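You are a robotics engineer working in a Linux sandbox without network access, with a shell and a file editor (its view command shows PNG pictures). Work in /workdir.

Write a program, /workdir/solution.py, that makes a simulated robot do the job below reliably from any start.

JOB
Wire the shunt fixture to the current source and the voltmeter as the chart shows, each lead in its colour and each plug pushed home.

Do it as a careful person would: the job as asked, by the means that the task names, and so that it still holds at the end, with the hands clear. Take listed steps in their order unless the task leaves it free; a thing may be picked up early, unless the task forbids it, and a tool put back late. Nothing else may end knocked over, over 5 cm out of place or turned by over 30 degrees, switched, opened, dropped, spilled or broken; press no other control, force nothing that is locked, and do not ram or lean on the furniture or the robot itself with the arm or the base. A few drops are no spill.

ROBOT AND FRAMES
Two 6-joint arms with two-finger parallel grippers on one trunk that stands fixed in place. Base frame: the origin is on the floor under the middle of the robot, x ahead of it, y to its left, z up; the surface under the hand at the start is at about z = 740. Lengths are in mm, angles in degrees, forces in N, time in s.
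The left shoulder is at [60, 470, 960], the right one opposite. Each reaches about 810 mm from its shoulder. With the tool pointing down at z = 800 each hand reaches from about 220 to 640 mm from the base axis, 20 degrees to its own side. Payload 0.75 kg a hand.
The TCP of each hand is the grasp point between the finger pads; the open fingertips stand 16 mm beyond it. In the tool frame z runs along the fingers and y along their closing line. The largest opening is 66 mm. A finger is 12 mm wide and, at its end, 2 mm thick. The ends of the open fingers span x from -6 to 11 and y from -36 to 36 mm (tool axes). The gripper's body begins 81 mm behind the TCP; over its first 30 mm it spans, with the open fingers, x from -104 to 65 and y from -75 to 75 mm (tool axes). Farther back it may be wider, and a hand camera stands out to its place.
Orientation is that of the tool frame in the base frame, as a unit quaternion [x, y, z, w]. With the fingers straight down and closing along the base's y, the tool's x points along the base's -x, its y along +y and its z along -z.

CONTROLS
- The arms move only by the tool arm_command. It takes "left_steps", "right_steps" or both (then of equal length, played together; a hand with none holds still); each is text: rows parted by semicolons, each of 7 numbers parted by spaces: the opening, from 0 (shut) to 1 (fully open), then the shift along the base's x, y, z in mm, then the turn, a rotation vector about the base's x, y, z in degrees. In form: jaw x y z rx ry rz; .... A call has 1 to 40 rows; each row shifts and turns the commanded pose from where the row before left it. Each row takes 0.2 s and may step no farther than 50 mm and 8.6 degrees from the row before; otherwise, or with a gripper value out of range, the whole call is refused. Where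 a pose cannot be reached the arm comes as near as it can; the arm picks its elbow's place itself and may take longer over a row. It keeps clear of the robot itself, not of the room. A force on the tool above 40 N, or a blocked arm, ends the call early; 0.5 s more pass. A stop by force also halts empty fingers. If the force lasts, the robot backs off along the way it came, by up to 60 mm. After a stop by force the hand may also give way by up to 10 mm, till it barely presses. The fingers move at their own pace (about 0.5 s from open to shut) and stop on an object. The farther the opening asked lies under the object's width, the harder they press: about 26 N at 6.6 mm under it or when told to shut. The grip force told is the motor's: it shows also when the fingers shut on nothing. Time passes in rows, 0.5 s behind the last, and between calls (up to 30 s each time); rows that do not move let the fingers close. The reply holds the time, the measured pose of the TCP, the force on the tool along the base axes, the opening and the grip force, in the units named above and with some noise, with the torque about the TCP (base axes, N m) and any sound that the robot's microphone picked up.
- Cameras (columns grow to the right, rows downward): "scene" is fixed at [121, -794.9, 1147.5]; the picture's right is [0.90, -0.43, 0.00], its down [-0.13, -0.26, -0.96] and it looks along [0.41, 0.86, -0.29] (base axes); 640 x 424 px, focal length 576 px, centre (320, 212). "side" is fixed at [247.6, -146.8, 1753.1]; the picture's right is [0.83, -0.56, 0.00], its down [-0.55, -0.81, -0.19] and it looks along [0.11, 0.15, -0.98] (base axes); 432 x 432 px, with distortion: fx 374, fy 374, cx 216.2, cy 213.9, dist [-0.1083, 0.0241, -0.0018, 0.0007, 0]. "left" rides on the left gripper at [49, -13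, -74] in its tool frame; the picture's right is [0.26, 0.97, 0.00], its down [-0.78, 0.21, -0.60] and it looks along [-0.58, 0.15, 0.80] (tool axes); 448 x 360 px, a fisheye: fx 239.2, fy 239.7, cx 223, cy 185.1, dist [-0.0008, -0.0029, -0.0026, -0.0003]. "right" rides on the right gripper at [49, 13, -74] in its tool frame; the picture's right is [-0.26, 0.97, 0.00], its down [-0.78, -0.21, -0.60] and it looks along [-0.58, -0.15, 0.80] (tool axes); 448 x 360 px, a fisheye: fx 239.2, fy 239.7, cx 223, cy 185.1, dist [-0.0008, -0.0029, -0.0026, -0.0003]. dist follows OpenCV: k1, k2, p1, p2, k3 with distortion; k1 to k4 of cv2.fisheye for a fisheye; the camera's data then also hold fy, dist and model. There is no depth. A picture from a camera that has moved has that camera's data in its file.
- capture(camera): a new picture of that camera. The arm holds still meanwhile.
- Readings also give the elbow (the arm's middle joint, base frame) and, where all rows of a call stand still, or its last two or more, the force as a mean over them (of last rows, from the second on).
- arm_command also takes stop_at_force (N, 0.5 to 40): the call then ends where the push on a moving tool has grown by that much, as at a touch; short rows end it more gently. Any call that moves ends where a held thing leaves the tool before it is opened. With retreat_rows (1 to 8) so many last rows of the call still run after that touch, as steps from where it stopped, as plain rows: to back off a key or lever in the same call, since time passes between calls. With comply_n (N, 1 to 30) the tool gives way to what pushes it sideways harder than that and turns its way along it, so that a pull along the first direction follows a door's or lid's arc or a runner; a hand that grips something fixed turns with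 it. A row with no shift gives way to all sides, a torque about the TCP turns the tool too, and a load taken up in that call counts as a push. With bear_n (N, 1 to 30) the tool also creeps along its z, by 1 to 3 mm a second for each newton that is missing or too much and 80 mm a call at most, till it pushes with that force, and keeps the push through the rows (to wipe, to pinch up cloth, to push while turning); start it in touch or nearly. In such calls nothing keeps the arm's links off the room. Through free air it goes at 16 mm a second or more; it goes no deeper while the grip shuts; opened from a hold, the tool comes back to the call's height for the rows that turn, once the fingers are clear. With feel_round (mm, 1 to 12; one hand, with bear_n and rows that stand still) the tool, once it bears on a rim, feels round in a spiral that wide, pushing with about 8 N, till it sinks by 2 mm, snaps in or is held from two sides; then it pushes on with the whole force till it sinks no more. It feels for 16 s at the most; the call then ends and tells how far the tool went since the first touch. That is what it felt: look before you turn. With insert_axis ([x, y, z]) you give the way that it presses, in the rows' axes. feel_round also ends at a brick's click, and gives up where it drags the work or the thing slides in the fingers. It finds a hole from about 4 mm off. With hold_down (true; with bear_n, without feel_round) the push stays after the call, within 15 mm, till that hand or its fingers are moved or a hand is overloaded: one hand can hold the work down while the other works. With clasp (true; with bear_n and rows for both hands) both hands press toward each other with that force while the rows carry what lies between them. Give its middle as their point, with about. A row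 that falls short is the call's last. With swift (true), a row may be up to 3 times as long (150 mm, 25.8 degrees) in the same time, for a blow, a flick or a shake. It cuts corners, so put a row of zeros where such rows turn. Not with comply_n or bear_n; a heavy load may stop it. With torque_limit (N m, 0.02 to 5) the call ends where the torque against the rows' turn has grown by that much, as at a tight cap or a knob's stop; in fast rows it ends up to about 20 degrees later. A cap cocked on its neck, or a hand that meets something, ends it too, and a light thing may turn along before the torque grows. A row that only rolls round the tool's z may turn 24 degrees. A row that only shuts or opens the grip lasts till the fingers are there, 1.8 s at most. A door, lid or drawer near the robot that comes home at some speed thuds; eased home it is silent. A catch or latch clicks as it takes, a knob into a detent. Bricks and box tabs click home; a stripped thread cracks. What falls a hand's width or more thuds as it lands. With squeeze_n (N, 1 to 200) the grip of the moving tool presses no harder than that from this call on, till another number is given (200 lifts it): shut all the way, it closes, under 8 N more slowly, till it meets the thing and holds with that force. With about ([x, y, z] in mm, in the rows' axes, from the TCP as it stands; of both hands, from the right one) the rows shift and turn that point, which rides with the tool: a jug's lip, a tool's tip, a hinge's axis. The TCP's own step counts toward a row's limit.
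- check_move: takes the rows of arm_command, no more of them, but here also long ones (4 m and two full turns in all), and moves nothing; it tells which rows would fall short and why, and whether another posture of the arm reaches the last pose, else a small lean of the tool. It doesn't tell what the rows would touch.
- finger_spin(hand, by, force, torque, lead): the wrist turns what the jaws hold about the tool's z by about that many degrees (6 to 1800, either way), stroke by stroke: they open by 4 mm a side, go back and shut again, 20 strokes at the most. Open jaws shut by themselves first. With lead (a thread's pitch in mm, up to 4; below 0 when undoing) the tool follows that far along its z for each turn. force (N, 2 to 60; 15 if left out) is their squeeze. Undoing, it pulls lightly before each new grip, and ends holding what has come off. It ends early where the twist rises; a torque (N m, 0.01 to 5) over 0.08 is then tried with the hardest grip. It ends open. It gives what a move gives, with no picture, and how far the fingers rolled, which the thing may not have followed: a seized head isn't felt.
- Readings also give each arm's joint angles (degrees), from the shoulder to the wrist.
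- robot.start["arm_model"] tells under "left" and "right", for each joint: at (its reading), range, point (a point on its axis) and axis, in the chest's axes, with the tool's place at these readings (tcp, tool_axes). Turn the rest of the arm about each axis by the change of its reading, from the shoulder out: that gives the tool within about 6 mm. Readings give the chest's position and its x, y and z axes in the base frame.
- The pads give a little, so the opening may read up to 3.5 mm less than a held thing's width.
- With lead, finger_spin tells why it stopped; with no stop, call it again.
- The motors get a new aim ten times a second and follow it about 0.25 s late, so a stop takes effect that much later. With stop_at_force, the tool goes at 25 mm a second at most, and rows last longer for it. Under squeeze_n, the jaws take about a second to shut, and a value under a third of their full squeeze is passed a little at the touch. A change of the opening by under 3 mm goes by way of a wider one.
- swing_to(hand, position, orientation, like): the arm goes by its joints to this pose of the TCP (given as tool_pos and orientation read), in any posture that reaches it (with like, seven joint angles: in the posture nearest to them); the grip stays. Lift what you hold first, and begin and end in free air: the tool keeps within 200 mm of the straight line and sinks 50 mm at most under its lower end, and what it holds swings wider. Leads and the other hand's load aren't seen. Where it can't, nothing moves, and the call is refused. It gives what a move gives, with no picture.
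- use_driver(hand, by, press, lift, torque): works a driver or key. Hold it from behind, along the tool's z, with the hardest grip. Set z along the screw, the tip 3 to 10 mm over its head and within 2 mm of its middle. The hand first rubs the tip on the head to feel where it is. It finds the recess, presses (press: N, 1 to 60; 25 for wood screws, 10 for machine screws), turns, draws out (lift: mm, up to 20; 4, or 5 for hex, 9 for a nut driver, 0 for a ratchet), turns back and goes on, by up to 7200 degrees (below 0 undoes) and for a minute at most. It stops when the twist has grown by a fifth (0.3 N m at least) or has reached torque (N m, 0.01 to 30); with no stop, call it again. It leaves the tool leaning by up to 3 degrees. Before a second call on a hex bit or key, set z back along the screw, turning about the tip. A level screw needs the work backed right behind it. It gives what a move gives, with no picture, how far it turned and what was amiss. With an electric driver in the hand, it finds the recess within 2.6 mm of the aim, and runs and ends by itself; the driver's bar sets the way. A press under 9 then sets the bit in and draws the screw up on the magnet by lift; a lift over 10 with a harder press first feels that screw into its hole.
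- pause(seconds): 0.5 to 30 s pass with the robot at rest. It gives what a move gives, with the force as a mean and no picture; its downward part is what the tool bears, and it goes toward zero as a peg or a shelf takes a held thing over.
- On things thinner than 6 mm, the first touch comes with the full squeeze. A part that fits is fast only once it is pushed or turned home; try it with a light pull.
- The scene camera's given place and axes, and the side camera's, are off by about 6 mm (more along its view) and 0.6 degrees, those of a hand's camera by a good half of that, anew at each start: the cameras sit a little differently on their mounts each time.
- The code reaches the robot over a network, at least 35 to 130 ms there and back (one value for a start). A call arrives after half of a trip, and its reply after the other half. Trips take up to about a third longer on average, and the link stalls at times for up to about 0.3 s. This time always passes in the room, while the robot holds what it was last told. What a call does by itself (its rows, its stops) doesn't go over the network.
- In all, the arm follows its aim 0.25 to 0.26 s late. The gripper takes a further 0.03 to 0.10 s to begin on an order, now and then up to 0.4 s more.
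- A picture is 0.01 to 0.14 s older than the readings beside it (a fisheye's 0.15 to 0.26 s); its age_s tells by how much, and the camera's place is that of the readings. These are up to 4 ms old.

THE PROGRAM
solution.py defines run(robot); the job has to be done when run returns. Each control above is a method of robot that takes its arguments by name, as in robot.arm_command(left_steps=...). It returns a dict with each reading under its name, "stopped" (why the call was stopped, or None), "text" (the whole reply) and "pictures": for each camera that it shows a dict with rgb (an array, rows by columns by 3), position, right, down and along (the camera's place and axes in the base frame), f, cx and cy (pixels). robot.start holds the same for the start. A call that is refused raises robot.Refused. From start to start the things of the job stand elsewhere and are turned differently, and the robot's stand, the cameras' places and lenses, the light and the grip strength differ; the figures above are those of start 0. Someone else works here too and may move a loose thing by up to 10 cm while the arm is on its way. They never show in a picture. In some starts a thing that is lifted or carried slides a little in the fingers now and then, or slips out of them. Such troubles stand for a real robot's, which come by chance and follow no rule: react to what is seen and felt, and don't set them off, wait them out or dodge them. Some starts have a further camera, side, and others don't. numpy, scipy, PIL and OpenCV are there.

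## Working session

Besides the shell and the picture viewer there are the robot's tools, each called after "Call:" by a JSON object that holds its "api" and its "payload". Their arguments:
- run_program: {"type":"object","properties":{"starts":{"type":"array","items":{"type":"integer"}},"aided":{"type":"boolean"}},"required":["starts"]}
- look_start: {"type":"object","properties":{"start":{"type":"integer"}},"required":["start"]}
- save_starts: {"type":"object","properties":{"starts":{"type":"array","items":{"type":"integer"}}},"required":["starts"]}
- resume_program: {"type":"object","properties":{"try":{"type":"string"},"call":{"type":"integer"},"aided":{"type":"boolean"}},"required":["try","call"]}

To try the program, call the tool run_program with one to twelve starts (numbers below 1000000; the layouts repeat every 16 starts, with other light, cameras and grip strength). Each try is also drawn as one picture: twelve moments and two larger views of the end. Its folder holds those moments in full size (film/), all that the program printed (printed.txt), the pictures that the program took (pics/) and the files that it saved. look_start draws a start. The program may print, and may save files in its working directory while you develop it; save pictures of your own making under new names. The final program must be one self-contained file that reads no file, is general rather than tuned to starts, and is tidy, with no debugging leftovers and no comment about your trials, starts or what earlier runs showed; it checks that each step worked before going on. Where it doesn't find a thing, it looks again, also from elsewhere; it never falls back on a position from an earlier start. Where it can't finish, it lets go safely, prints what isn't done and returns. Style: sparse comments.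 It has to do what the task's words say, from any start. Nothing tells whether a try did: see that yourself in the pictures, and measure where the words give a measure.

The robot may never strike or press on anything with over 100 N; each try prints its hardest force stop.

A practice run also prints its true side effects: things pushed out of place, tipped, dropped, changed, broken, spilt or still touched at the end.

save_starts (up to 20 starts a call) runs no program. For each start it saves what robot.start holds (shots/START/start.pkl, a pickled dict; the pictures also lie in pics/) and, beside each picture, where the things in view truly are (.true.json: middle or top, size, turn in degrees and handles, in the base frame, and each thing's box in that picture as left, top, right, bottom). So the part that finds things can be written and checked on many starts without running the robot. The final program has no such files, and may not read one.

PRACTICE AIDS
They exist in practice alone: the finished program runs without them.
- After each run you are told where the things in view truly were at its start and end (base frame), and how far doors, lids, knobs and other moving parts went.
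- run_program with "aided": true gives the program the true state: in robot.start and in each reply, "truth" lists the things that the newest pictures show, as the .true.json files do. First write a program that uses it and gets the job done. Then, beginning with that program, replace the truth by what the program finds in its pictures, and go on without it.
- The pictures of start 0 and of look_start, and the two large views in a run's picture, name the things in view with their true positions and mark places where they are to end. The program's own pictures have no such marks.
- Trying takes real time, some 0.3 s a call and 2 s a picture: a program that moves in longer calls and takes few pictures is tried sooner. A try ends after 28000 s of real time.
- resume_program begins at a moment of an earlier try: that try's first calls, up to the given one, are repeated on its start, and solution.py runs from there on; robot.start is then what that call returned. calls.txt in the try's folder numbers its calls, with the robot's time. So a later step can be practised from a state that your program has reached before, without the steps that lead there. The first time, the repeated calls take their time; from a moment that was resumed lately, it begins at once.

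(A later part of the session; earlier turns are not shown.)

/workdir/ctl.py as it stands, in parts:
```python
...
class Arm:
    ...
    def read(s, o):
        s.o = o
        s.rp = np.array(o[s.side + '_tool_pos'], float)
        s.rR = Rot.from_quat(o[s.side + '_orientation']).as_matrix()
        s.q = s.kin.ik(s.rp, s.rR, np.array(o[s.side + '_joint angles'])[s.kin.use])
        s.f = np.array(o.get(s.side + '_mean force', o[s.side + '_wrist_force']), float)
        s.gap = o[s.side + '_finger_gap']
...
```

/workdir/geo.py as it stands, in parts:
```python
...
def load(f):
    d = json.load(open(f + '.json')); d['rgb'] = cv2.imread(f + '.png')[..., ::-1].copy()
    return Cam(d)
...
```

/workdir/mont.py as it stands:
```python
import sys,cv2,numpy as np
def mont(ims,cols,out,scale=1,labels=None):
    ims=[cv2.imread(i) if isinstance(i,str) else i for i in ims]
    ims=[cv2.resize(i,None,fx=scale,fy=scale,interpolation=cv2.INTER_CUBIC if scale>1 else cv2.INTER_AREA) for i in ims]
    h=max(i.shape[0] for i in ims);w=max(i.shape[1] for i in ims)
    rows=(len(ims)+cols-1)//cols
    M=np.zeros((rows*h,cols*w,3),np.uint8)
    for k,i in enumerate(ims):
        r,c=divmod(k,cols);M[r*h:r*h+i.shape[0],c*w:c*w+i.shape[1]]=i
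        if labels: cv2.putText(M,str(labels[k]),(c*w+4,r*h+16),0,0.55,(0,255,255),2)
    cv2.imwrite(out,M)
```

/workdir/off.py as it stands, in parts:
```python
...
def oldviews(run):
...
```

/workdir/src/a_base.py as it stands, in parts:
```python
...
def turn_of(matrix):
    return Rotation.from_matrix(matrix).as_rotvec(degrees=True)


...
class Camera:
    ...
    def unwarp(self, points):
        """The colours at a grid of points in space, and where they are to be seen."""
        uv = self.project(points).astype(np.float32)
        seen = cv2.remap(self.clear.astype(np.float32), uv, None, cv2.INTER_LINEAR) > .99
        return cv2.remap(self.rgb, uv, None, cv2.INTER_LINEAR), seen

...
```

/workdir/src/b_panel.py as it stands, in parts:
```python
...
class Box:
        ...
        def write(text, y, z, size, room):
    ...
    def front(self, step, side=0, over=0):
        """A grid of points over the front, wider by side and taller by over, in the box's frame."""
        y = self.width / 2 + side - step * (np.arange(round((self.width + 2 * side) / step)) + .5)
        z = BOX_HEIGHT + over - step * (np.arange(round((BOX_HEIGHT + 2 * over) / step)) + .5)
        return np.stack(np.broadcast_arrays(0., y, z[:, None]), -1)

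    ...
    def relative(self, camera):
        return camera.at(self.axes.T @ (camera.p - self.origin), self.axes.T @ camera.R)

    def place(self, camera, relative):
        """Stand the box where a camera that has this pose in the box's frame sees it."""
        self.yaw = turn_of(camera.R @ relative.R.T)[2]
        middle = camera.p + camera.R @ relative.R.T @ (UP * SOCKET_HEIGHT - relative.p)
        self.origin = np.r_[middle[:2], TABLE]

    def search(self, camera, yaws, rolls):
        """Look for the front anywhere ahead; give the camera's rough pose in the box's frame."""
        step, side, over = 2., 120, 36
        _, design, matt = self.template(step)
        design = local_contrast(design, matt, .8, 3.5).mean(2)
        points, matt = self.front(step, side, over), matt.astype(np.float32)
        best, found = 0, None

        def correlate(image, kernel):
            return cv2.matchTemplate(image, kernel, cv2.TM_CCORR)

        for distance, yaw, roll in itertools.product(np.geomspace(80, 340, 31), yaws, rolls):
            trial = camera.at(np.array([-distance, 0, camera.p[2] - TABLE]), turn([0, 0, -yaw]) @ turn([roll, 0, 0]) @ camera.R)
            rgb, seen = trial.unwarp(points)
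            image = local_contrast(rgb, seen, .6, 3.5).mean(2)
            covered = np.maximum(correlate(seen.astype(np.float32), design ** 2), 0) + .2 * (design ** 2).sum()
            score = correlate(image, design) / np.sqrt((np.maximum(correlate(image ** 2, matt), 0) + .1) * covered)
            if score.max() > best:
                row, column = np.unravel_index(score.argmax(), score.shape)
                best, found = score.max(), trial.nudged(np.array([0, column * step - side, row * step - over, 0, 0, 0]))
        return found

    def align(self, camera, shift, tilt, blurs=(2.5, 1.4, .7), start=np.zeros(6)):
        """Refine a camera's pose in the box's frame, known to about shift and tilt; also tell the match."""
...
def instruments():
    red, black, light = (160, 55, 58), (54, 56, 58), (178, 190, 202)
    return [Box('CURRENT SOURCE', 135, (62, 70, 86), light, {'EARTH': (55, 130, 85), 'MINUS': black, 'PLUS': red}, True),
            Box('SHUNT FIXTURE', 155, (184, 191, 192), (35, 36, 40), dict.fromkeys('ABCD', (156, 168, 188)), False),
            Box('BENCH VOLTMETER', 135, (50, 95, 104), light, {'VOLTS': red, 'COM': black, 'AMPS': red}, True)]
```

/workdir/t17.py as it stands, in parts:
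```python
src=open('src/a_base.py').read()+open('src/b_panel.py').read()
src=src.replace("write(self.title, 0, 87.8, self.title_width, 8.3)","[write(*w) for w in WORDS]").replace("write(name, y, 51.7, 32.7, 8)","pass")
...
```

```bash
cd /workdir; cat > t21.py <<'E'
from off import *
O=pickle.load(open('obs2.pkl','rb'))
for k in O:
    for nm,b,tp,tR,p,R,J,D,rp in O[k]:
        print(k,nm,p-tp,turn_of(R@tR.T),rp)
E
python3 t21.py; cat e6.py kin.py; python3 -c "
import pickle
L=pickle.load(open('runs/008_start1/log.pkl','rb'));print(L[0][1]['arm_model']['left'])"
```

```text
('008_start1', 'left') 0 [-2.63 -2.62 -0.29] [-2.46 -0.57  2.48] [-199.94   -5.64  209.67]
('008_start1', 'left') 1 [-2.98 -4.37 -1.21] [-2.61 -0.54  2.56] [-202.21    1.09  207.07]
('008_start1', 'left') 1 [-3.82 -3.88 -1.18] [-3.19  0.13  1.8 ] [-173.47  -17.54  114.53]
('008_start1', 'left') 1 [-4.54 -4.07 -0.63] [-3.1   0.35  1.99] [-172.8    19.75  107.86]
('008_start1', 'left') 0 [-4.64 -2.41 -0.6 ] [-3.18  0.44  2.  ] [-179.4   -40.79  110.82]
('008_start1', 'left') 0 [-5.15 -2.5  -0.2 ] [-3.18  0.52  2.05] [-170.03    0.05  108.77]
('008_start1', 'left') 0 [-5.62 -2.27 -1.07] [-3.12  0.03  1.8 ] [-168.74   38.12  105.99]
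('008_start1', 'right') 2 [3.33 3.58 0.83] [-1.65 -2.86  0.58] [-193.32   47.84  196.78]
('008_start1', 'right') 1 [3.02 3.85 1.77] [-1.48 -3.07 -0.41] [-193.48   19.49  200.19]
('008_start1', 'right') 1 [0.35 7.63 3.77] [-0.67 -2.74  0.71] [-164.2    15.69  108.96]
('008_start1', 'right') 1 [0.41 8.5  3.24] [-0.74 -2.67  0.79] [-164.06  -19.33  104.41]
('008_start1', 'right') 2 [0.85 9.01 2.28] [-0.73 -2.55  1.16] [-164.84   65.87  101.53]
('008_start1', 'right') 2 [0.84 8.98 1.86] [-0.78 -2.22  1.66] [-164.74   23.11  101.56]
('008_start1', 'right') 2 [1.31 8.99 2.12] [-0.76 -1.87  1.97] [-164.57  -15.74  101.29]
('008_start2', 'left') 0 [2.33 2.14 0.12] [ 1.08  0.75 -1.39] [-192.43  -23.21  204.12]
('008_start2', 'left') 1 [1.72 2.47 0.27] [ 1.1   0.53 -1.39] [-195.89   13.24  199.81]
('008_start2', 'left') 1 [2.92 2.81 0.18] [ 1.5   0.45 -0.97] [-164.39   -8.85  108.31]
('008_start2', 'left') 1 [3.15 2.76 0.3 ] [ 1.55  0.51 -0.94] [-160.31   31.77   99.59]
('008_start2', 'left') 0 [4.2  2.54 0.46] [ 1.5   0.59 -0.76] [-164.66  -56.68  101.25]
('008_start2', 'left') 0 [4.09 2.38 0.18] [ 1.59  0.59 -0.68] [-162.26  -15.4   100.67]
('008_start2', 'left') 0 [ 3.93  2.24 -0.56] [ 1.72 -0.01 -0.5 ] [-162.48   24.25   98.05]
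('008_start2', 'right') 2 [ 2.36 13.64  2.21] [-1.29 -6.36  1.68] [-188.94   50.06  197.37]
('008_start2', 'right') 1 [ 1.06 13.93  2.86] [-0.75 -7.    0.16] [-197.13   25.94  202.49]
('008_start2', 'right') 1 [-5.31 20.81  6.9 ] [ 0.49 -5.7   2.67] [-172.6    30.93  114.68]
('008_start2', 'right') 1 [-5.17 22.41  5.73] [ 0.36 -5.19  3.12] [-172.02  -10.67  106.03]
('008_start2', 'right') 2 [-5.39 23.63  4.21] [ 0.47 -4.72  4.03] [-167.93   68.65  104.88]
('008_start2', 'right') 2 [-5.33 23.98  3.69] [ 0.28 -4.1   4.22] [-162.98   27.41  104.29]
('008_start2', 'right') 2 [-5.24 23.96  3.61] [ 0.3  -3.3   4.66] [-161.65  -13.1   104.12]
('008_start4', 'left') 0 [-4.18 -8.7   1.96] [-1.98 -1.34 -0.32] [-189.19   20.85  208.16]
('008_start4', 'left') 1 [-7.15 -9.19  2.45] [-2.21 -0.5  -0.97] [-175.36   29.48  108.7 ]
('008_start4', 'left') 0 [-7.68 -9.88  2.48] [-2.25  0.03 -0.93] [-164.67  -11.62  110.59]
('008_start4', 'left') 0 [ -8.33 -10.04   1.49] [-2.15 -0.4  -0.87] [-163.15   27.72  102.4 ]
('008_start4', 'right') 1 [-4.18 12.44  2.73] [ 3.1  -3.2  -3.15] [-206.96  -44.81  205.73]
('008_start4', 'right') 1 [-11.31  15.86   3.96] [ 4.98 -2.65 -1.56] [-185.05   75.75  120.37]
('008_start4', 'right') 1 [-10.93  16.8    3.06] [ 4.81 -1.46 -1.1 ] [-183.42  -35.21  114.33]
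('008_start4', 'right') 2 [-10.62  17.35   1.35] [ 4.89 -1.71 -1.16] [-184.19   81.76  107.09]
('008_start4', 'right') 2 [-11.31  17.64   0.89] [ 4.8  -1.43 -1.01] [-184.49   43.26  108.5 ]
('008_start6', 'left') 0 [ 4.28  7.26 -0.71] [0.73 2.1  3.42] [-192.65  -24.35  212.72]
('008_start6', 'left') 1 [ 4.35  8.31 -0.07] [0.65 2.16 2.97] [-189.06   10.39  209.54]
('008_start6', 'left') 1 [ 6.27  9.7  -1.7 ] [0.18 1.68 3.42] [-160.71  -10.8   117.11]
('008_start6', 'left') 1 [ 6.13  9.55 -1.29] [0.24 1.55 3.98] [-162.11   30.88  107.42]
('008_start6', 'left') 0 [ 7.34 10.27 -1.12] [0.23 1.46 3.95] [-162.15  -56.05  107.28]
('008_start6', 'left') 0 [ 6.92  9.7  -1.06] [0.29 1.15 4.21] [-161.87  -15.35  107.46]
('008_start6', 'left') 0 [ 6.45 10.74 -1.43] [0.42 0.75 3.82] [-161.09   24.75  106.02]
('008_start6', 'right') 2 [-0.73  6.37  0.87] [-4.33 -1.84  8.71] [-158.94   52.66   98.16]
('008_start6', 'right') 2 [-0.49  6.4   1.47] [-4.34 -1.    9.22] [-155.57  -27.66   98.98]
('008_start9', 'left') 0 [ 4.36 -6.67  1.92] [ 1.99 -2.17 -4.55] [-198.15  -25.49  212.62]
('008_start9', 'left') 1 [ 2.16 -6.05  2.78] [ 1.62 -2.71 -3.98] [-199.52    8.35  212.84]
('008_start9', 'left') 1 [ 0.29 -9.16  4.18] [ 2.07 -2.43 -4.42] [-173.8   -13.83  119.81]
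('008_start9', 'left') 1 [  0.08 -10.25   3.39] [ 2.11 -2.44 -4.65] [-174.22   25.75  111.93]
('008_start9', 'left') 0 [  1.14 -10.33   2.66] [ 2.09 -2.05 -5.24] [-174.56  -60.86  112.23]
('008_start9', 'left') 0 [  1.13 -11.77   2.37] [ 2.16 -1.6  -4.96] [-172.95  -18.95  110.27]
('008_start9', 'left') 0 [  0.67 -11.93   1.46] [ 2.23 -1.79 -5.18] [-173.55   16.45  108.64]
('008_start9', 'right') 2 [  4.44 -10.61  -2.9 ] [-2.8   0.62 -0.02] [-190.5    42.37  199.84]
('008_start9', 'right') 1 [ 5.27 -9.91 -2.89] [-3.1   0.5  -0.41] [-186.37    7.62  206.96]
('008_start9', 'right') 1 [  7.15 -11.21  -2.47] [-2.96  0.24 -0.96] [-157.67    6.92  111.01]
('008_start9', 'right') 1 [  7.46 -10.81  -2.34] [-2.94 -0.13 -0.93] [-158.6   -32.97  103.63]
('008_start9', 'right') 2 [  7.73 -11.17  -1.95] [-2.96 -0.39 -0.76] [-160.06   51.75  106.54]
('008_start9', 'right') 2 [  8.1  -11.34  -1.47] [-2.9  -0.36 -0.54] [-159.46   11.58  101.22]
('008_start9', 'right') 2 [  8.4  -11.46  -1.42] [-2.89 -0.15 -0.41] [-157.5   -28.17  103.36]
('008_start12', 'left') 0 [-0.39 -6.09  0.24] [-0.91 -0.52  0.01] [-196.43  -25.66  206.92]
('008_start12', 'left') 1 [-1.75 -4.17  0.19] [-1.27 -0.41 -0.5 ] [-195.26    3.51  204.65]
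('008_start12', 'left') 1 [-2.44 -4.72  0.  ] [-1.05 -0.01 -0.45] [-166.63  -14.58  111.61]
('008_start12', 'left') 1 [-2.48 -5.82 -0.15] [-1.04 -0.19 -0.43] [-169.1    23.41  104.04]
('008_start12', 'left') 0 [-1.4  -5.73  0.26] [-1.08  0.18 -0.39] [-168.38  -60.53  105.66]
('008_start12', 'left') 0 [-1.48 -6.46  0.18] [-0.98  0.23 -0.14] [-167.48  -20.57  104.03]
('008_start12', 'left') 0 [-1.84 -6.1  -0.68] [-0.81 -0.15 -0.03] [-168.36   18.32  102.53]
('008_start12', 'right') 2 [ 3.46 -6.22 -1.73] [-2.6   0.3   3.35] [-200.23   51.23  202.21]
('008_start12', 'right') 1 [   0.32 -129.34    8.82] [-2.71  0.73  6.3 ] [-191.2  -115.65  215.53]
('008_start12', 'right') 1 [ 5.57 -4.82 -0.73] [-3.36  0.03  2.12] [-157.35   12.62  114.85]
('008_start12', 'right') 1 [ 5.45 -4.95 -0.93] [-3.34 -0.08  2.33] [-156.51  -30.76  105.66]
('008_start12', 'right') 2 [ 5.66 -5.54 -0.9 ] [-3.33 -0.25  2.79] [-169.81   21.19  103.79]
('008_start12', 'right') 2 [ 6.54 -5.63 -1.07] [-3.35 -0.28  2.95] [-172.46  -16.14  101.52]
('003_start0', 'left') 0 [2.18 3.32 0.09] [ 0.63  2.4  -2.57] [-196.26   20.99  226.82]
('003_start0', 'left') 0 [ 4.36  6.84 -1.38] [ 1.9   1.42 -1.71] [-207.1    24.15  149.47]
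('003_start0', 'left') 0 [ 4.03  6.3  -1.45] [ 1.88  1.48 -1.49] [-161.1    22.71  121.55]
('003_start0', 'left') 0 [ 3.51  6.33 -0.83] [ 1.69  2.44 -1.68] [-154.57  -41.85  120.  ]
('003_start0', 'left') 0 [ 4.03  6.88 -1.29] [ 1.7   1.8  -1.86] [-129.88   19.77  101.91]
('003_start0', 'left') 1 [4.92 6.11 0.38] [ 1.96  2.42 -1.99] [-206.93   10.34  146.36]
('003_start0', 'left') 1 [ 4.18  6.17 -1.07] [ 1.73  2.1  -2.2 ] [-156.2    12.26  117.73]
('003_start0', 'left') 1 [ 4.18  5.81 -1.23] [ 1.57  1.46 -1.9 ] [-158.44   66.77  106.58]
('003_start0', 'left') 1 [ 3.    6.28 -0.8 ] [ 1.56  2.89 -2.9 ] [-149.54  -53.8   117.77]
('003_start0', 'left') 1 [ 3.59  6.06 -1.17] [ 1.55  2.21 -2.28] [-128.28   12.1    94.22]
('003_start0', 'left') 1 [ 3.72  6.32 -1.41] [ 1.55  2.21 -2.26] [-128.35   11.85   98.79]
('003_start0', 'left') 1 [ 3.89  6.21 -1.36] [ 1.56  2.18 -2.25] [-128.7    12.12  106.29]
('003_start0', 'left') 1 [ 3.79  6.29 -1.49] [ 1.53  2.12 -2.34] [-129.47   12.83  114.28]
('003_start0', 'left') 1 [ 3.78  6.11 -1.42] [ 1.58  2.19 -2.32] [-128.4    11.03  115.79]
('003_start0', 'left') 1 [ 3.95  6.14 -1.23] [ 1.61  2.05 -2.36] [-127.49    9.34  115.45]
('003_start0', 'left') 1 [ 4.05  6.05 -1.38] [ 1.6   2.04 -2.35] [-127.2     8.87  108.11]
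('003_start0', 'left') 1 [ 4.03  6.15 -1.39] [ 1.61  2.1  -2.27] [-127.84    9.73  104.26]
('003_start0', 'left') 1 [ 3.74  6.47 -0.91] [ 1.56  2.23 -2.4 ] [-130.81   16.66   95.33]
('003_start0', 'left') 1 [ 3.62  6.5  -0.68] [ 1.55  2.52 -2.44] [-131.54   26.36   95.14]
('003_start0', 'left') 1 [ 3.77  5.97 -1.03] [ 1.6   2.42 -2.01] [-131.29   33.93   94.75]
('003_start0', 'left') 1 [ 3.92  6.23 -1.58] [ 1.68  2.22 -2.08] [-127.7    27.19  105.09]
('003_start0', 'left') 1 [ 3.89  6.43 -1.21] [ 1.61  2.15 -2.51] [-127.59   18.15  108.82]
('003_start0', 'left') 1 [ 3.91  6.2  -1.31] [ 1.61  2.03 -2.3 ] [-127.24    8.84  108.35]
('003_start0', 'left') 1 [ 3.77  6.33 -1.33] [ 1.59  2.14 -2.38] [-128.89    6.87  104.56]
('003_start0', 'left') 1 [ 3.72  6.29 -0.85] [ 1.55  2.27 -2.37] [-133.98   12.46   94.04]
('003_start0', 'left') 1 [ 3.84  6.28 -0.91] [ 1.55  2.36 -2.34] [-144.08   12.61   94.79]
('003_start0', 'left') 1 [ 3.87  6.2  -0.62] [ 1.6   2.31 -2.16] [-151.14   12.44   95.01]
('003_start0', 'left') 1 [ 3.57  6.17 -0.84] [ 1.66  2.26 -2.25] [-146.03   11.25  100.67]
('003_start0', 'left') 1 [ 3.94  6.2  -1.47] [ 1.62  2.07 -2.25] [-136.26   10.07  108.35]
('003_start0', 'left') 1 [ 3.93  6.16 -1.36] [ 1.63  2.02 -2.3 ] [-127.22    9.9   108.31]
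('003_start0', 'left') 1 [ 3.85  6.13 -1.08] [ 1.59  2.1  -2.21] [-125.2    10.47  107.28]
('003_start0', 'right') 2 [-0.28 -3.6  -2.  ] [ 1.91  1.71 -3.01] [-196.14    3.14  224.18]
('003_start0', 'right') 2 [ 1.12 -8.08 -3.04] [ 1.64  1.34 -3.36] [-204.7     4.57  144.23]
('003_start0', 'right') 2 [ 1.6  -7.47 -2.63] [ 1.72  1.21 -3.62] [-158.72    0.96  114.63]
('003_start0', 'right') 2 [ 3.26 -7.02 -1.41] [ 1.8   1.42 -3.58] [-158.37  -51.33  110.45]
('003_start0', 'right') 2 [ 0.33 -6.97 -3.19] [ 1.53  1.29 -3.54] [-147.51   62.15  113.64]
('003_start0', 'right') 2 [ 1.82 -7.2  -2.47] [ 1.71  1.13 -3.73] [-127.62    0.58   96.86]
('003_start0', 'right') 1 [ 2.5  -5.86 -2.7 ] [ 1.34  2.23 -3.43] [-204.8    -5.63  138.48]
('003_start0', 'right') 1 [ 2.   -6.22 -2.78] [ 1.55  2.03 -3.32] [-152.85   -8.48  111.1 ]
('003_start0', 'right') 1 [ 2.85 -6.14 -1.43] [ 1.55  2.   -3.83] [-155.52  -60.65  102.3 ]
('003_start0', 'right') 1 [ 1.95 -5.18 -3.24] [ 1.51  2.14 -2.71] [-144.29   54.34  109.92]
('003_start0', 'right') 1 [ 2.11 -6.21 -2.16] [ 1.65  2.19 -3.23] [-124.64   -8.71   88.95]
('003_start0', 'right') 1 [ 1.97 -6.07 -2.65] [ 1.64  1.98 -3.18] [-125.27   -9.87   91.59]
('003_start0', 'right') 1 [ 1.83 -6.05 -2.73] [ 1.68  2.01 -3.12] [-125.68  -10.38   98.83]
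('003_start0', 'right') 1 [ 2.15 -5.8  -2.64] [ 1.7   1.99 -3.2 ] [-124.75   -8.53  108.73]
('003_start0', 'right') 1 [ 1.82 -5.96 -2.55] [ 1.68  1.93 -3.17] [-124.27   -7.06  109.78]
('003_start0', 'right') 1 [ 1.96 -6.   -2.85] [ 1.67  1.94 -3.23] [-123.23   -5.14  109.17]
('003_start0', 'right') 1 [ 2.23 -5.99 -2.64] [ 1.7   1.86 -3.25] [-122.92   -4.89  103.52]
('003_start0', 'right') 1 [ 2.25 -6.13 -2.56] [ 1.69  1.91 -3.29] [-123.16   -5.18   99.73]
('003_start0', 'right') 1 [ 1.96 -5.86 -2.57] [ 1.7   2.07 -3.26] [-122.68   -1.09  102.11]
('003_start0', 'right') 1 [ 2.52 -5.99 -2.46] [ 1.69  2.1  -3.22] [-123.52    7.55  101.46]
('003_start0', 'right') 1 [ 2.45 -5.75 -2.6 ] [ 1.7   2.2  -3.09] [-122.13   16.7   101.03]
('003_start0', 'right') 1 [ 2.24 -5.94 -2.29] [ 1.66  2.31 -3.16] [-126.12    8.73   88.84]
('003_start0', 'right') 1 [ 2.16 -6.04 -2.19] [ 1.67  2.37 -3.18] [-126.15   -0.37   88.09]
('003_start0', 'right') 1 [ 2.01 -6.17 -2.12] [ 1.62  2.18 -3.13] [-126.8    -9.48   88.33]
('003_start0', 'right') 1 [ 2.02 -6.28 -2.36] [ 1.66  2.06 -3.14] [-125.68  -11.22   90.18]
('003_start0', 'right') 1 [ 2.05 -6.15 -2.51] [ 1.66  2.05 -3.26] [-128.6    -7.15   92.05]
('003_start0', 'right') 1 [ 2.14 -6.26 -2.52] [ 1.57  2.   -3.39] [-138.8    -7.16   88.52]
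('003_start0', 'right') 1 [ 2.05 -6.12 -2.22] [ 1.51  2.13 -3.47] [-147.95   -8.26   89.16]
('003_start0', 'right') 1 [ 2.32 -6.02 -2.53] [ 1.55  2.03 -3.46] [-141.11   -6.42   95.91]
('003_start0', 'right') 1 [ 2.45 -5.8  -2.73] [ 1.64  1.98 -3.41] [-131.86   -5.27  102.43]
('003_start0', 'right') 1 [ 2.17 -5.89 -2.84] [ 1.68  1.96 -3.27] [-123.21   -5.65  102.12]
('003_start0', 'right') 1 [ 1.91 -5.99 -2.68] [ 1.71  1.95 -3.17] [-120.59   -5.82  101.36]
('003_start3', 'left') 0 [ 1.66  4.29 -0.53] [-1.74  2.23  6.25] [-202.22    2.55  145.94]
('003_start3', 'left') 0 [ 1.37  5.58 -0.66] [-1.85  1.97  6.16] [-157.94    7.19  116.22]
('003_start3', 'left') 0 [ 2.26  5.28 -0.92] [-2.03  1.64  6.22] [-158.16   59.2   108.61]
('003_start3', 'left') 0 [ 0.47  5.44 -0.54] [-1.89  2.22  5.71] [-146.17  -55.52  114.4 ]
('003_start3', 'left') 0 [ 1.83  6.39 -0.96] [-1.98  1.97  6.05] [-127.97    6.3    95.67]
('003_start3', 'left') 1 [ 1.61  5.62 -0.61] [-1.7   2.59  4.75] [-206.8     9.76  140.19]
('003_start3', 'left') 1 [ 1.57  5.18 -0.64] [-1.97  2.53  4.85] [-156.42   10.68  115.46]
('003_start3', 'left') 1 [ 2.93  5.37 -0.09] [-2.01  2.36  5.06] [-157.93   64.38  102.81]
('003_start3', 'left') 1 [ 0.6   4.79 -0.5 ] [-1.98  2.77  3.78] [-146.66  -52.27  112.77]
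('003_start3', 'left') 1 [ 1.38  5.37 -0.18] [-2.1   2.81  4.5 ] [-126.88   11.88   89.86]
('003_start3', 'left') 1 [ 1.61  5.54 -0.36] [-2.08  2.72  4.52] [-126.94   11.48   96.16]
('003_start3', 'left') 1 [ 1.16  5.46 -0.58] [-2.12  2.65  4.56] [-127.62   12.    101.88]
('003_start3', 'left') 1 [ 1.25  5.28 -0.72] [-2.06  2.65  4.51] [-128.14   12.36  109.61]
('003_start3', 'left') 1 [ 1.5   5.23 -0.54] [-2.12  2.65  4.55] [-127.14   10.13  110.79]
('003_start3', 'left') 1 [ 1.68  5.39 -0.5 ] [-2.14  2.56  4.46] [-126.32    9.03  110.02]
('003_start3', 'left') 1 [ 1.58  5.33 -0.6 ] [-2.11  2.53  4.64] [-126.      8.52  102.99]
('003_start3', 'left') 1 [ 1.42  5.46 -0.43] [-2.12  2.61  4.61] [-126.29    9.3    98.95]
('003_start3', 'left') 1 [ 1.46  5.49 -0.19] [-2.04  2.86  4.46] [-128.8    16.88   90.57]
('003_start3', 'left') 1 [1.57 5.29 0.03] [-2.05  2.97  4.85] [-129.69   23.93   91.32]
('003_start3', 'left') 1 [ 1.6   5.02 -0.08] [-2.02  2.88  5.13] [-129.25   33.19   91.99]
('003_start3', 'left') 1 [ 1.73  5.44 -0.66] [-2.13  2.67  4.64] [-125.51   26.05  103.41]
('003_start3', 'left') 1 [ 1.71  5.39 -0.45] [-2.1   2.73  4.69] [-125.46   17.01  104.19]
('003_start3', 'left') 1 [ 1.62  5.38 -0.72] [-2.12  2.54  4.54] [-125.66    7.19  103.1 ]
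('003_start3', 'left') 1 [ 1.56  5.5  -0.53] [-2.13  2.6   4.57] [-127.25    6.93   97.94]
('003_start3', 'left') 1 [ 1.47  5.4  -0.45] [-2.05  2.69  4.51] [-132.51   12.13   90.11]
('003_start3', 'left') 1 [ 1.63  5.36 -0.3 ] [-2.01  2.68  4.65] [-141.92   11.71   89.55]
('003_start3', 'left') 1 [ 1.61  5.4  -0.41] [-1.95  2.57  4.83] [-150.59   11.36   90.  ]
('003_start3', 'left') 1 [ 1.6   5.29 -0.54] [-2.03  2.58  4.73] [-143.07   10.75   96.8 ]
('003_start3', 'left') 1 [ 1.57  5.27 -0.66] [-2.08  2.5   4.65] [-134.14    9.19  103.89]
('003_start3', 'left') 1 [ 1.54  5.3  -0.61] [-2.11  2.57  4.53] [-125.53    9.19  103.74]
('003_start3', 'left') 1 [ 1.67  5.46 -0.45] [-2.14  2.66  4.58] [-122.31    9.23  103.61]
('003_start3', 'right') 2 [-0.65  4.69  0.48] [ 1.05 -0.96  3.28] [-208.54   -9.98  225.31]
('003_start3', 'right') 2 [-3.84  6.    0.49] [ 0.65 -0.51  3.4 ] [-220.     -6.96  144.7 ]
('003_start3', 'right') 2 [-3.48  5.25  0.41] [ 0.58 -0.79  3.76] [-173.96  -11.54  115.98]
('003_start3', 'right') 2 [-1.99  4.88  2.16] [ 0.54 -1.37  3.34] [-169.5   -66.11  111.01]
('003_start3', 'right') 2 [-3.78  5.63 -0.53] [ 0.53 -0.44  3.63] [-167.07   55.56  113.78]
('003_start3', 'right') 2 [-3.2   5.43  0.69] [ 0.51 -0.91  3.67] [-143.31   -9.9    95.75]
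('003_start3', 'right') 1 [-3.92  6.05  2.63] [0.57 0.23 3.44] [-221.72   -9.15  139.97]
('003_start3', 'right') 1 [-3.57  6.03  1.8 ] [ 0.54 -0.24  3.48] [-171.78  -11.16  112.44]
('003_start3', 'right') 1 [-3.87  5.93  2.29] [ 0.69 -1.06  3.12] [-170.35  -65.14  103.24]
('003_start3', 'right') 1 [-3.3   5.27  0.74] [ 0.52 -0.13  3.79] [-165.21   55.66  112.05]
('003_start3', 'right') 1 [-3.68  6.05  1.97] [ 0.52 -0.21  3.4 ] [-143.52  -10.53   89.54]
('003_start3', 'right') 1 [-3.56  5.95  1.61] [ 0.5  -0.38  3.31] [-143.61  -10.     94.72]
('003_start3', 'right') 1 [-3.48  5.64  1.37] [ 0.5  -0.41  3.36] [-144.07  -10.89  102.17]
('003_start3', 'right') 1 [-3.16  5.92  1.32] [ 0.49 -0.56  3.35] [-144.28  -11.19  109.53]
('003_start3', 'right') 1 [-3.36  5.93  1.38] [ 0.48 -0.51  3.36] [-143.59   -9.88  110.79]
('003_start3', 'right') 1 [-3.16  5.68  1.73] [ 0.46 -0.54  3.42] [-142.25   -7.98  110.72]
('003_start3', 'right') 1 [-3.5   6.04  1.73] [ 0.47 -0.52  3.35] [-142.16   -7.54  102.55]
('003_start3', 'right') 1 [-3.5   5.96  1.75] [ 0.46 -0.49  3.31] [-142.03   -7.35   99.39]
('003_start3', 'right') 1 [-3.38  5.66  1.72] [ 0.46 -0.48  3.45] [-141.72   -3.35  103.48]
('003_start3', 'right') 1 [-3.65  6.05  1.88] [ 0.48 -0.28  3.41] [-140.44    5.3   103.42]
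('003_start3', 'right') 1 [-3.39  5.45  1.35] [ 0.51 -0.61  3.61] [-141.07   13.78  102.35]
('003_start3', 'right') 1 [-3.58  5.88  1.76] [ 0.54 -0.32  3.45] [-143.78    5.2    90.37]
('003_start3', 'right') 1 [-3.55  5.87  1.97] [ 0.53 -0.13  3.41] [-144.47   -3.75   89.65]
('003_start3', 'right') 1 [-3.72  5.79  1.74] [ 0.52 -0.25  3.41] [-145.24  -12.33   89.85]
('003_start3', 'right') 1 [-3.74  5.95  1.85] [ 0.48 -0.19  3.38] [-142.8   -13.77   92.31]
('003_start3', 'right') 1 [-3.62  5.94  1.96] [ 0.51 -0.24  3.35] [-148.25  -10.68   92.27]
('003_start3', 'right') 1 [-3.79  5.93  2.1 ] [ 0.55 -0.09  3.4 ] [-158.9   -10.69   90.33]
('003_start3', 'right') 1 [-3.99  6.18  1.75] [ 0.56 -0.04  3.32] [-166.35  -11.33   91.05]
('003_start3', 'right') 1 [-3.93  5.9   1.51] [ 0.52 -0.33  3.43] [-159.88   -9.83   96.34]
('003_start3', 'right') 1 [-3.53  5.75  1.57] [ 0.49 -0.48  3.37] [-148.84   -8.58  103.64]
('003_start3', 'right') 1 [-3.33  5.85  1.39] [ 0.46 -0.58  3.36] [-140.53   -8.15  103.62]
('003_start3', 'right') 1 [-3.67  5.81  1.5 ] [ 0.49 -0.49  3.34] [-138.94   -8.97  101.38]
import sys; sys.path.insert(0, '/workdir')
from ctl import *
import tmpl
T = pickle.load(open('/workdir/vs2.pkl', 'rb'))[1]
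def near(c, name, p):
    L = [t for t in c.truth if t['name'] == name]
    return min(L, key=lambda t: np.linalg.norm(np.array(t['centre']) - p)) if L else None
def snd(A): return [l for l in A.o['text'].split('\n') if 'sound' in l or 'hear' in l or 'click' in l]
def run(robot):
    L, Rr = Arm(robot, 'left'), Arm(robot, 'right')
    LOG.append(('start', robot.start)); nm = 'blue banana plug'
    try:
        Rr.go([300, -280, 950], tool(0, 0), tries=1)
        box = ((553, -10), -90)
        L.go([410, 20, 805], tool(18, 0)); c = L.look()
        s, x = tmpl.coarse(c, c.ok, box, 'shunt', T['shunt']); x = tmpl.align(c, c.ok, x, box, 'shunt', T['shunt'])[0]; x[2] += 2
        L.correct(c, c.moved(x)); say(L.dp, rv(L.dR))
        t = near(c, nm, [448, 34, 746]); say(t); yaw = (t['yaw'] + 180) % 180 - 90
        P = np.array(t['centre']); a = np.array([np.cos(np.radians(yaw)), np.sin(np.radians(yaw)), 0]); R = tool(18, yaw)
        G = np.array([2.5, 0, 12.5])
        p = P - 8 * a - R @ G
        L.go(p + [0, 0, 22], R, jaw=.42); L.look('pre')
        L.go(p + [0, 0, 8], R, tries=1); L.go(p + [0, 0, 3], R, tries=1); L.look('down')
        for i in range(6):
            z = L.p[2]; L.shift([0, 0, -1.5]); say('down', L.p - p, L.f)
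            if z - L.p[2] < .4: break
        L.shift([0, 0, 2]); say('up', L.p - p, L.f)
        L.grip(0); say(L.gap, L.o['left_grasp_force'], L.p); c = L.look('held')
        L.go(L.p + [-10, 0, 30], R); c = L.look('lifted'); t = near(c, nm, L.p); say(t, L.R.T @ (t['centre'] - L.p))
        G = [L.R.T @ (t['centre'] - L.p)]
        S = tmpl.face(*box, -58.5, 36.3); n = tmpl.frame(*box)[2]; R = tool(18, 0)
        for d in (35, 25, 18, 12, 8, 5, 2):
            L.go(S - n * (26.5 + d) - R @ np.mean(G[-4:], 0), R, tries=1); c = L.look('app'); t = near(c, nm, L.p)
            G.append(L.R.T @ (t['centre'] - L.p)); say('   ', d, t['centre'] - S, t['yaw'], t['tilt'], G[-1])
        for i in range(12):
            L.shift(n * 2); c = L.look('ins'); t = near(c, nm, L.p)
            say('push', i, L.p, L.f, t['centre'] - S, t['yaw'], t['tilt'], snd(L))
        for i in range(16):
            L.shift(n * -3); c = L.look('out'); t = near(c, nm, L.p)
            say('pull', i, L.p, L.f, t['centre'] - S, t['yaw'], t['tilt'], snd(L))
    finally:
        dump()
import numpy as np
from scipy.spatial.transform import Rotation as Rot
class Kin:
    def __init__(s, start, side):
        m = start['arm_model'][side]; use = [0, 1, 3, 4, 5, 6]
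        s.use = use
        A = np.array(start['chest axes'], float).T; c = np.array(start['chest position'], float)
        A = np.eye(3); c = np.array([0, 0, 960.])
        s.at = np.array(m['at'])[use]
        s.pt = np.array(m['point'])[use] @ A.T + c
        s.ax = np.array(m['axis'])[use] @ A.T; s.ax /= np.linalg.norm(s.ax, axis=1)[:, None]
        s.tcp = A @ np.array(m['tcp']) + c
        s.T = Rot.from_matrix(A @ np.array(m['tool_axes']).T).as_matrix()
    def fk(s, q):
        R, t = np.eye(3), np.zeros(3); P, X = [], []
        for a, p, d in zip(s.ax, s.pt, np.radians(q - s.at)):
            P.append(R @ p + t); X.append(R @ a)
            Q = Rot.from_rotvec(a * d).as_matrix()
            t = t + R @ (p - Q @ p); R = R @ Q
        p = R @ s.tcp + t; X = np.array(X)
        J = np.vstack([np.cross(X, p - np.array(P)).T * np.pi / 180, X.T])
        return p, R @ s.T, J
    def ik(s, p, R, q):
        q = np.array(q, float)
        for _ in range(30):
            a, B, J = s.fk(q)
            e = np.r_[p - a, Rot.from_matrix(R @ B.T).as_rotvec(degrees=True)]
            d = np.linalg.solve(J, e); q += d * min(1, 20 / (np.abs(d).max() + 1e-9))
            if np.abs(d).max() < 1e-4: break
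        return q
{'at': [42.74, 15.85, 0.0, 81.66, 0.04, 83.39, 42.52], 'range': [[-175.0, 175.0], [-104.0, 70.0], [0.0, 0.0], [2.0, 178.0], [-175.0, 175.0], [-105.0, 126.0], [-175.0, 175.0]], 'point': [[60.0, 470.0, -48.1], [60.0, 470.0, 0.0], [60.0, 470.0, 0.0], [162.3, 375.5, 272.3], [307.9, 240.9, 246.2], [380.7, 173.6, 233.1], [379.4, 174.7, 128.4]], 'axis': [[0.0, 0.0, -1.0], [0.6787, 0.7344, 0.0], [0.0, 0.0, 0.0], [0.6787, 0.7344, 0.0], [-0.7281, 0.6729, 0.1308], [0.6787, 0.7345, -0.0006], [0.012, -0.0102, 0.9999]], 'slides': [False, False, False, False, False, False, False], 'tcp': [378.4, 175.7, 33.4], 'tool_axes': [[-0.9999, 0.0029, 0.0112], [0.003, 0.9999, 0.0102], [-0.0112, 0.0102, -0.9999]]}
```

```bash
cd /workdir; sed -i "s/^O=pickle.load(open('obs2.pkl','rb'))/O=pickle.load(open('obs2.pkl','rb'));O={k:[o for o in v if np.linalg.norm(o[4]-o[2])<50] for k,v in O.items()}/" t20.py; python3 t20.py | tail -14
cat > t22.py <<'E'
from off import *
vs,B,st,M=oldviews('008_start12');boxes=instruments();ims=[]
c=[c for c in vs if c.side=='right' and c.tag=='survey']
print([(c.side,c.tag) for c in vs])
for c in c:
    b=boxes[1];b.origin,b.yaw=B[1];tr=b.relative(c);print(tr.p)
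    if abs(tr.p[1])>70: continue
    r=b.search(c,(0,),(0,));print(r.p);r,m=b.align(r,15,6);print(r.p,m)
    ims+=[(c.rgb*255).astype(np.uint8),(r.unwarp(b.front(.5))[0]*255).astype(np.uint8)]
mont(ims,2,'v/a.png',1)
E
python3 t22.py; cat mont.py
```

```text
[] [0.3  0.36 0.44 0.1  0.2  0.11] [] 
    off [ 0.23  0.07 -0.1  -0.6  -0.19 -0.07] [1.22 0.51 0.84 2.67 1.78 3.58]
[0, 1, 2] [0.28 0.36 0.38 0.1  0.19 0.11] [-0.08 -0.2   0.13] 
    off [ 0.26  0.1  -0.1  -0.72 -0.2   0.07] [1.21 0.5  0.84 2.6  1.78 3.61]
[0, 1, 2, 3] [0.27 0.36 0.38 0.1  0.19 0.11] [-0.08 -0.19  0.13  0.1 ] 
    off [ 0.28  0.08 -0.07 -0.71 -0.2   0.07] [1.21 0.5  0.84 2.6  1.78 3.61]
[0, 1, 2, 3, 4] [0.27 0.36 0.38 0.1  0.19 0.11] [-0.09 -0.19  0.13  0.09 -0.04] 
    off [ 0.28  0.08 -0.07 -0.71 -0.19  0.07] [1.21 0.5  0.84 2.6  1.78 3.61]
[0, 1, 2, 3, 5, 6, 7] [0.27 0.36 0.38 0.1  0.18 0.11] [-0.1  -0.19  0.11  0.07 -0.02 -0.21 -0.48] 
    off [ 0.28  0.13  0.05 -0.72 -0.15  0.09] [1.21 0.5  0.84 2.61 1.78 3.61]
[0, 1, 2, 3, 8, 9, 10] [0.27 0.36 0.39 0.1  0.19 0.11] [-0.12 -0.23  0.09  0.25 -0.28  0.52 -0.07] 
    off [ 0.24  0.11 -0.14 -0.66 -0.17 -0.01] [1.21 0.5  0.85 2.6  1.78 3.62]
[0, 1, 2, 3, 4, 5, 6, 7, 8, 9, 10] [0.27 0.35 0.38 0.09 0.18 0.11] [-0.15 -0.23  0.06  0.3   0.52 -0.11 -0.14 -0.8  -0.42  0.97 -0.08] 
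    off [ 0.21  0.35 -0.14 -0.66 -0.13 -0.  ] [1.21 0.5  0.85 2.61 1.78 3.62]
[('left', 'survey'), ('left', 'survey'), ('left', 'f66'), ('left', 'f26'), ('left', 'f11'), ('left', 'panel'), ('left', 'panel'), ('left', 'panel'), ('left', 'panel'), ('left', 'panel'), ('right', 'survey'), ('right', 'survey'), ('right', 'f66'), ('right', 'f26'), ('right', 'f11'), ('right', 'panel'), ('right', 'panel'), ('right', 'panel'), ('right', 'panel'), ('right', 'panel')]
[-189.88 -105.11  204.36]
[-190.79   17.71  206.56]
[-231.16 -110.    236.56]
[-209.75 -106.25  214.7 ] 0.9087754
import sys,cv2,numpy as np
def mont(ims,cols,out,scale=1,labels=None):
    ims=[cv2.imread(i) if isinstance(i,str) else i for i in ims]
    ims=[cv2.resize(i,None,fx=scale,fy=scale,interpolation=cv2.INTER_CUBIC if scale>1 else cv2.INTER_AREA) for i in ims]
    h=max(i.shape[0] for i in ims);w=max(i.shape[1] for i in ims)
    rows=(len(ims)+cols-1)//cols
    M=np.zeros((rows*h,cols*w,3),np.uint8)
    for k,i in enumerate(ims):
        r,c=divmod(k,cols);M[r*h:r*h+i.shape[0],c*w:c*w+i.shape[1]]=i
        if labels: cv2.putText(M,str(labels[k]),(c*w+4,r*h+16),0,0.55,(0,255,255),2)
    cv2.imwrite(out,M)
```

View /workdir/v/a.png

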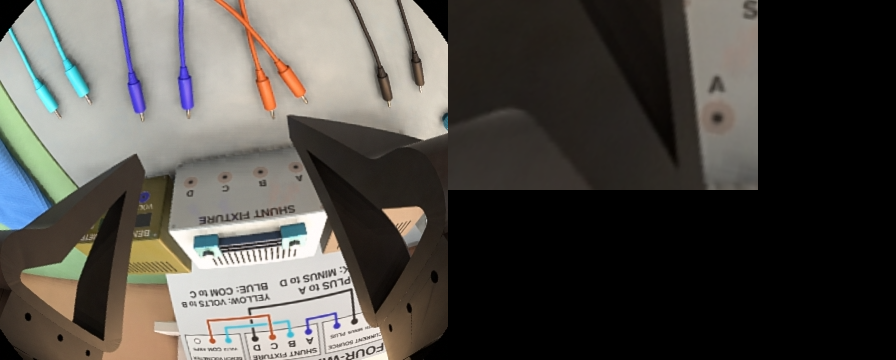

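```bash
cd /workdir; python3 - <<'E'
s=open('src/b_panel.py').read()
s=s.replace("""            covered = np.maximum(correlate(seen.astype(np.float32), design ** 2), 0) + .2 * (design ** 2).sum()
            score = correlate(image, design) / np.sqrt((np.maximum(correlate(image ** 2, matt), 0) + .1) * covered)
""","""            covered = np.maximum(correlate(seen.astype(np.float32), design ** 2), 0) / (design ** 2).sum()
            energy = np.maximum(correlate(image ** 2, matt), 0) + .1
            score = correlate(image, design) / np.sqrt(energy * (covered + .2)) * (covered > .45)
""")
open('src/b_panel.py','w').write(s)
E
cat > t23.py <<'E'
from off import *
boxes=instruments()
for run in [f'008_start{k}' for k in (1,2,4,6,9,12)]:
    vs,B,st,M=oldviews(run)
    for c in vs:
        if c.tag!='survey': continue
        o=[]
        for i,b in enumerate(boxes):
            r=b.search(c,(-7,0,7),(-6,0,6));r,m=b.align(r,15,6);b.place(c,r)
            e=b.origin-B[i][0] if i in B else np.zeros(3)
            o.append('%.2f cov %.2f e %4.0f %4.0f'%(m,r.unwarp(b.front(2.))[1].mean(),*e[:2]))
        print(run,c.side[0],c.p.round(),' | '.join(o))
E
time python3 t23.py
```

```text
008_start1 l [299. 117. 950.] 0.93 cov 1.00 e    2    2 | 0.00 cov 0.89 e  -63  155 | 0.75 cov 1.00 e   -2  314
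008_start1 l [299.  -4. 948.] 0.24 cov 0.68 e  -12 -171 | 0.96 cov 0.79 e    1    3 | 0.20 cov 0.68 e  -16  141
008_start1 r [ 304. -122.  940.] 0.78 cov 1.00 e   -6 -314 | 0.00 cov 0.90 e  -76 -139 | 0.94 cov 1.00 e   -9   -2
008_start1 r [304.   4. 942.] 0.21 cov 0.96 e   -8 -151 | 0.96 cov 0.95 e   -9   -0 | 0.19 cov 0.89 e  -10  173
008_start2 l [303. 119. 943.] 0.93 cov 1.00 e   -1   -1 | 0.00 cov 0.89 e  -60  -20 | 0.73 cov 1.00 e    9  309
008_start2 l [300.   0. 939.] 0.21 cov 0.68 e  -19 -170 | 0.96 cov 0.78 e   -0   -1 | 0.20 cov 0.68 e   -9  139
008_start2 r [ 306. -118.  943.] 0.76 cov 0.87 e  -27 -324 | 0.00 cov 0.95 e  -88 -139 | 0.93 cov 0.87 e  -16  -14
008_start2 r [307.   1. 948.] 0.40 cov 0.86 e  153  -81 | 0.96 cov 0.98 e  -16  -13 | 0.28 cov 0.85 e  160  231
008_start4 l [301. 116. 947.] 0.93 cov 0.77 e    2   13 | 0.34 cov 0.83 e    4  180 | 0.72 cov 0.77 e  -11  323
008_start4 l [301.  -6. 944.] 0.92 cov 0.54 e    1   13 | 0.96 cov 0.53 e    3   14 | 0.78 cov 0.54 e  -10  324
008_start4 r [ 298. -118.  946.] 0.71 cov 0.57 e    8 -318 | 0.95 cov 0.54 e   -5  -11 | 0.93 cov 0.58 e    3  -11
008_start4 r [299.   0. 954.] 0.35 cov 0.98 e  148  -56 | 0.95 cov 0.79 e    3  -11 | 0.19 cov 0.68 e  -28  142
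008_start6 l [298. 118. 951.] 0.89 cov 0.94 e   -0  -16 | 0.00 cov 0.86 e  -89   -0 | 0.73 cov 0.94 e    0  294
008_start6 l [301.  -4. 947.] 0.90 cov 0.45 e    4  -17 | 0.94 cov 0.66 e   -2  -16 | 0.77 cov 0.45 e    3  293
008_start6 r [ 312. -123.  932.] 0.78 cov 0.91 e  -13 -326 | 0.00 cov 0.95 e  -73 -141 | 0.94 cov 0.91 e  -11  -17
008_start6 r [314.   0. 938.] 0.47 cov 1.00 e    6 -173 | 0.96 cov 1.00 e   -7  -15 | 0.37 cov 1.00 e   13  134
008_start9 l [299. 123. 954.] 0.91 cov 1.00 e  -10   12 | 0.00 cov 0.86 e -102  135 | 0.74 cov 1.00 e  -10  322
008_start9 l [300.   1. 954.] 0.22 cov 0.84 e  -15 -157 | 0.95 cov 0.89 e   -7   11 | 0.23 cov 0.84 e   -4  150
008_start9 r [ 302. -115.  943.] 0.77 cov 1.00 e   -5 -294 | 0.00 cov 0.85 e  -72 -117 | 0.93 cov 1.00 e   -3   16
008_start9 r [306.   4. 950.] 0.17 cov 0.80 e  -10 -135 | 0.96 cov 0.78 e   -4   17 | 0.40 cov 0.56 e  113  243
008_start12 l [302. 125. 947.] 0.94 cov 1.00 e   -1    8 | 0.00 cov 0.89 e  -71  154 | 0.75 cov 1.00 e  -14  323
008_start12 l [305.  -4. 945.] 0.19 cov 0.86 e    2 -160 | 0.96 cov 0.89 e    1    8 | 0.19 cov 0.77 e  -28  149
008_start12 r [ 308. -115.  944.] 0.78 cov 1.00 e    8 -312 | 0.00 cov 0.85 e  -66 -126 | 0.94 cov 1.00 e   -5    3
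008_start12 r [307.   8. 947.] 0.20 cov 0.95 e  -12 -149 | 0.96 cov 0.90 e   -4    4 | 0.34 cov 1.00 e   -4  159
real	3m10.168s
user	3m25.091s
sys	0m2.210s
```

```bash
cd /workdir; cat > t24.py <<'E'
import json,glob,numpy as np,cv2
from mont import mont
col={'red':(0,0,220),'blue':(220,0,0),'yellow':(0,180,200),'black':(0,0,0)};ims=[]
for k in range(16):
    T={}
    for f in glob.glob(f'shots/{k}/pics/*.true.json')+glob.glob(f'shots/{k}/*.true.json'):
        j=json.load(open(f));j=j if isinstance(j,list) else j.get('things',j.get('truth'))
        for t in j: T[(t['name'],tuple(np.round(t.get('centre',t.get('top')))))]=t
    im=np.full((330,620,3),255,np.uint8);P=lambda p:(int(310-p[1]),int(530-p[0]))
    for t in T.values():
        c=np.array(t.get('centre',t.get('top')),float)
        if 'banana' in t['name']:
            y=np.radians((t['yaw']+180)%180-90);a=np.array([np.cos(y),np.sin(y),0]);cc=col[t['name'].split()[0]]
            cv2.line(im,P(c-17*a),P(c+9*a),cc,11);cv2.line(im,P(c-60*a),P(c+26*a),cc,2)
        if t['name'] in('current source','shunt fixture','bench voltmeter'):
            y=np.radians(t['yaw']+90);a=np.array([np.cos(y),np.sin(y),0]);b=np.array([-a[1],a[0],0]);o=c-55*a
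            cv2.line(im,P(o-67*b),P(o+67*b),(99,99,99),2)
            for s,cc in {'c':((0,'black'),(-38,'red')),'s':((57,'red'),(19,'yellow'),(-19,'blue'),(-57,'black')),'b':((38,'yellow'),(0,'blue'))}[t['name'][0]]: cv2.circle(im,P(o+s*b+10*a),8,col[cc],-1)
    for sy in(470,-470): cv2.circle(im,P((122,sy)),590,(0,160,0),1)
    cv2.rectangle(im,(0,0),(619,329),(0,0,0),1);ims.append(im)
mont(ims,4,'v/a.png',.62,list(range(16)))
E
python3 t24.py
```

```text
(no output)
```

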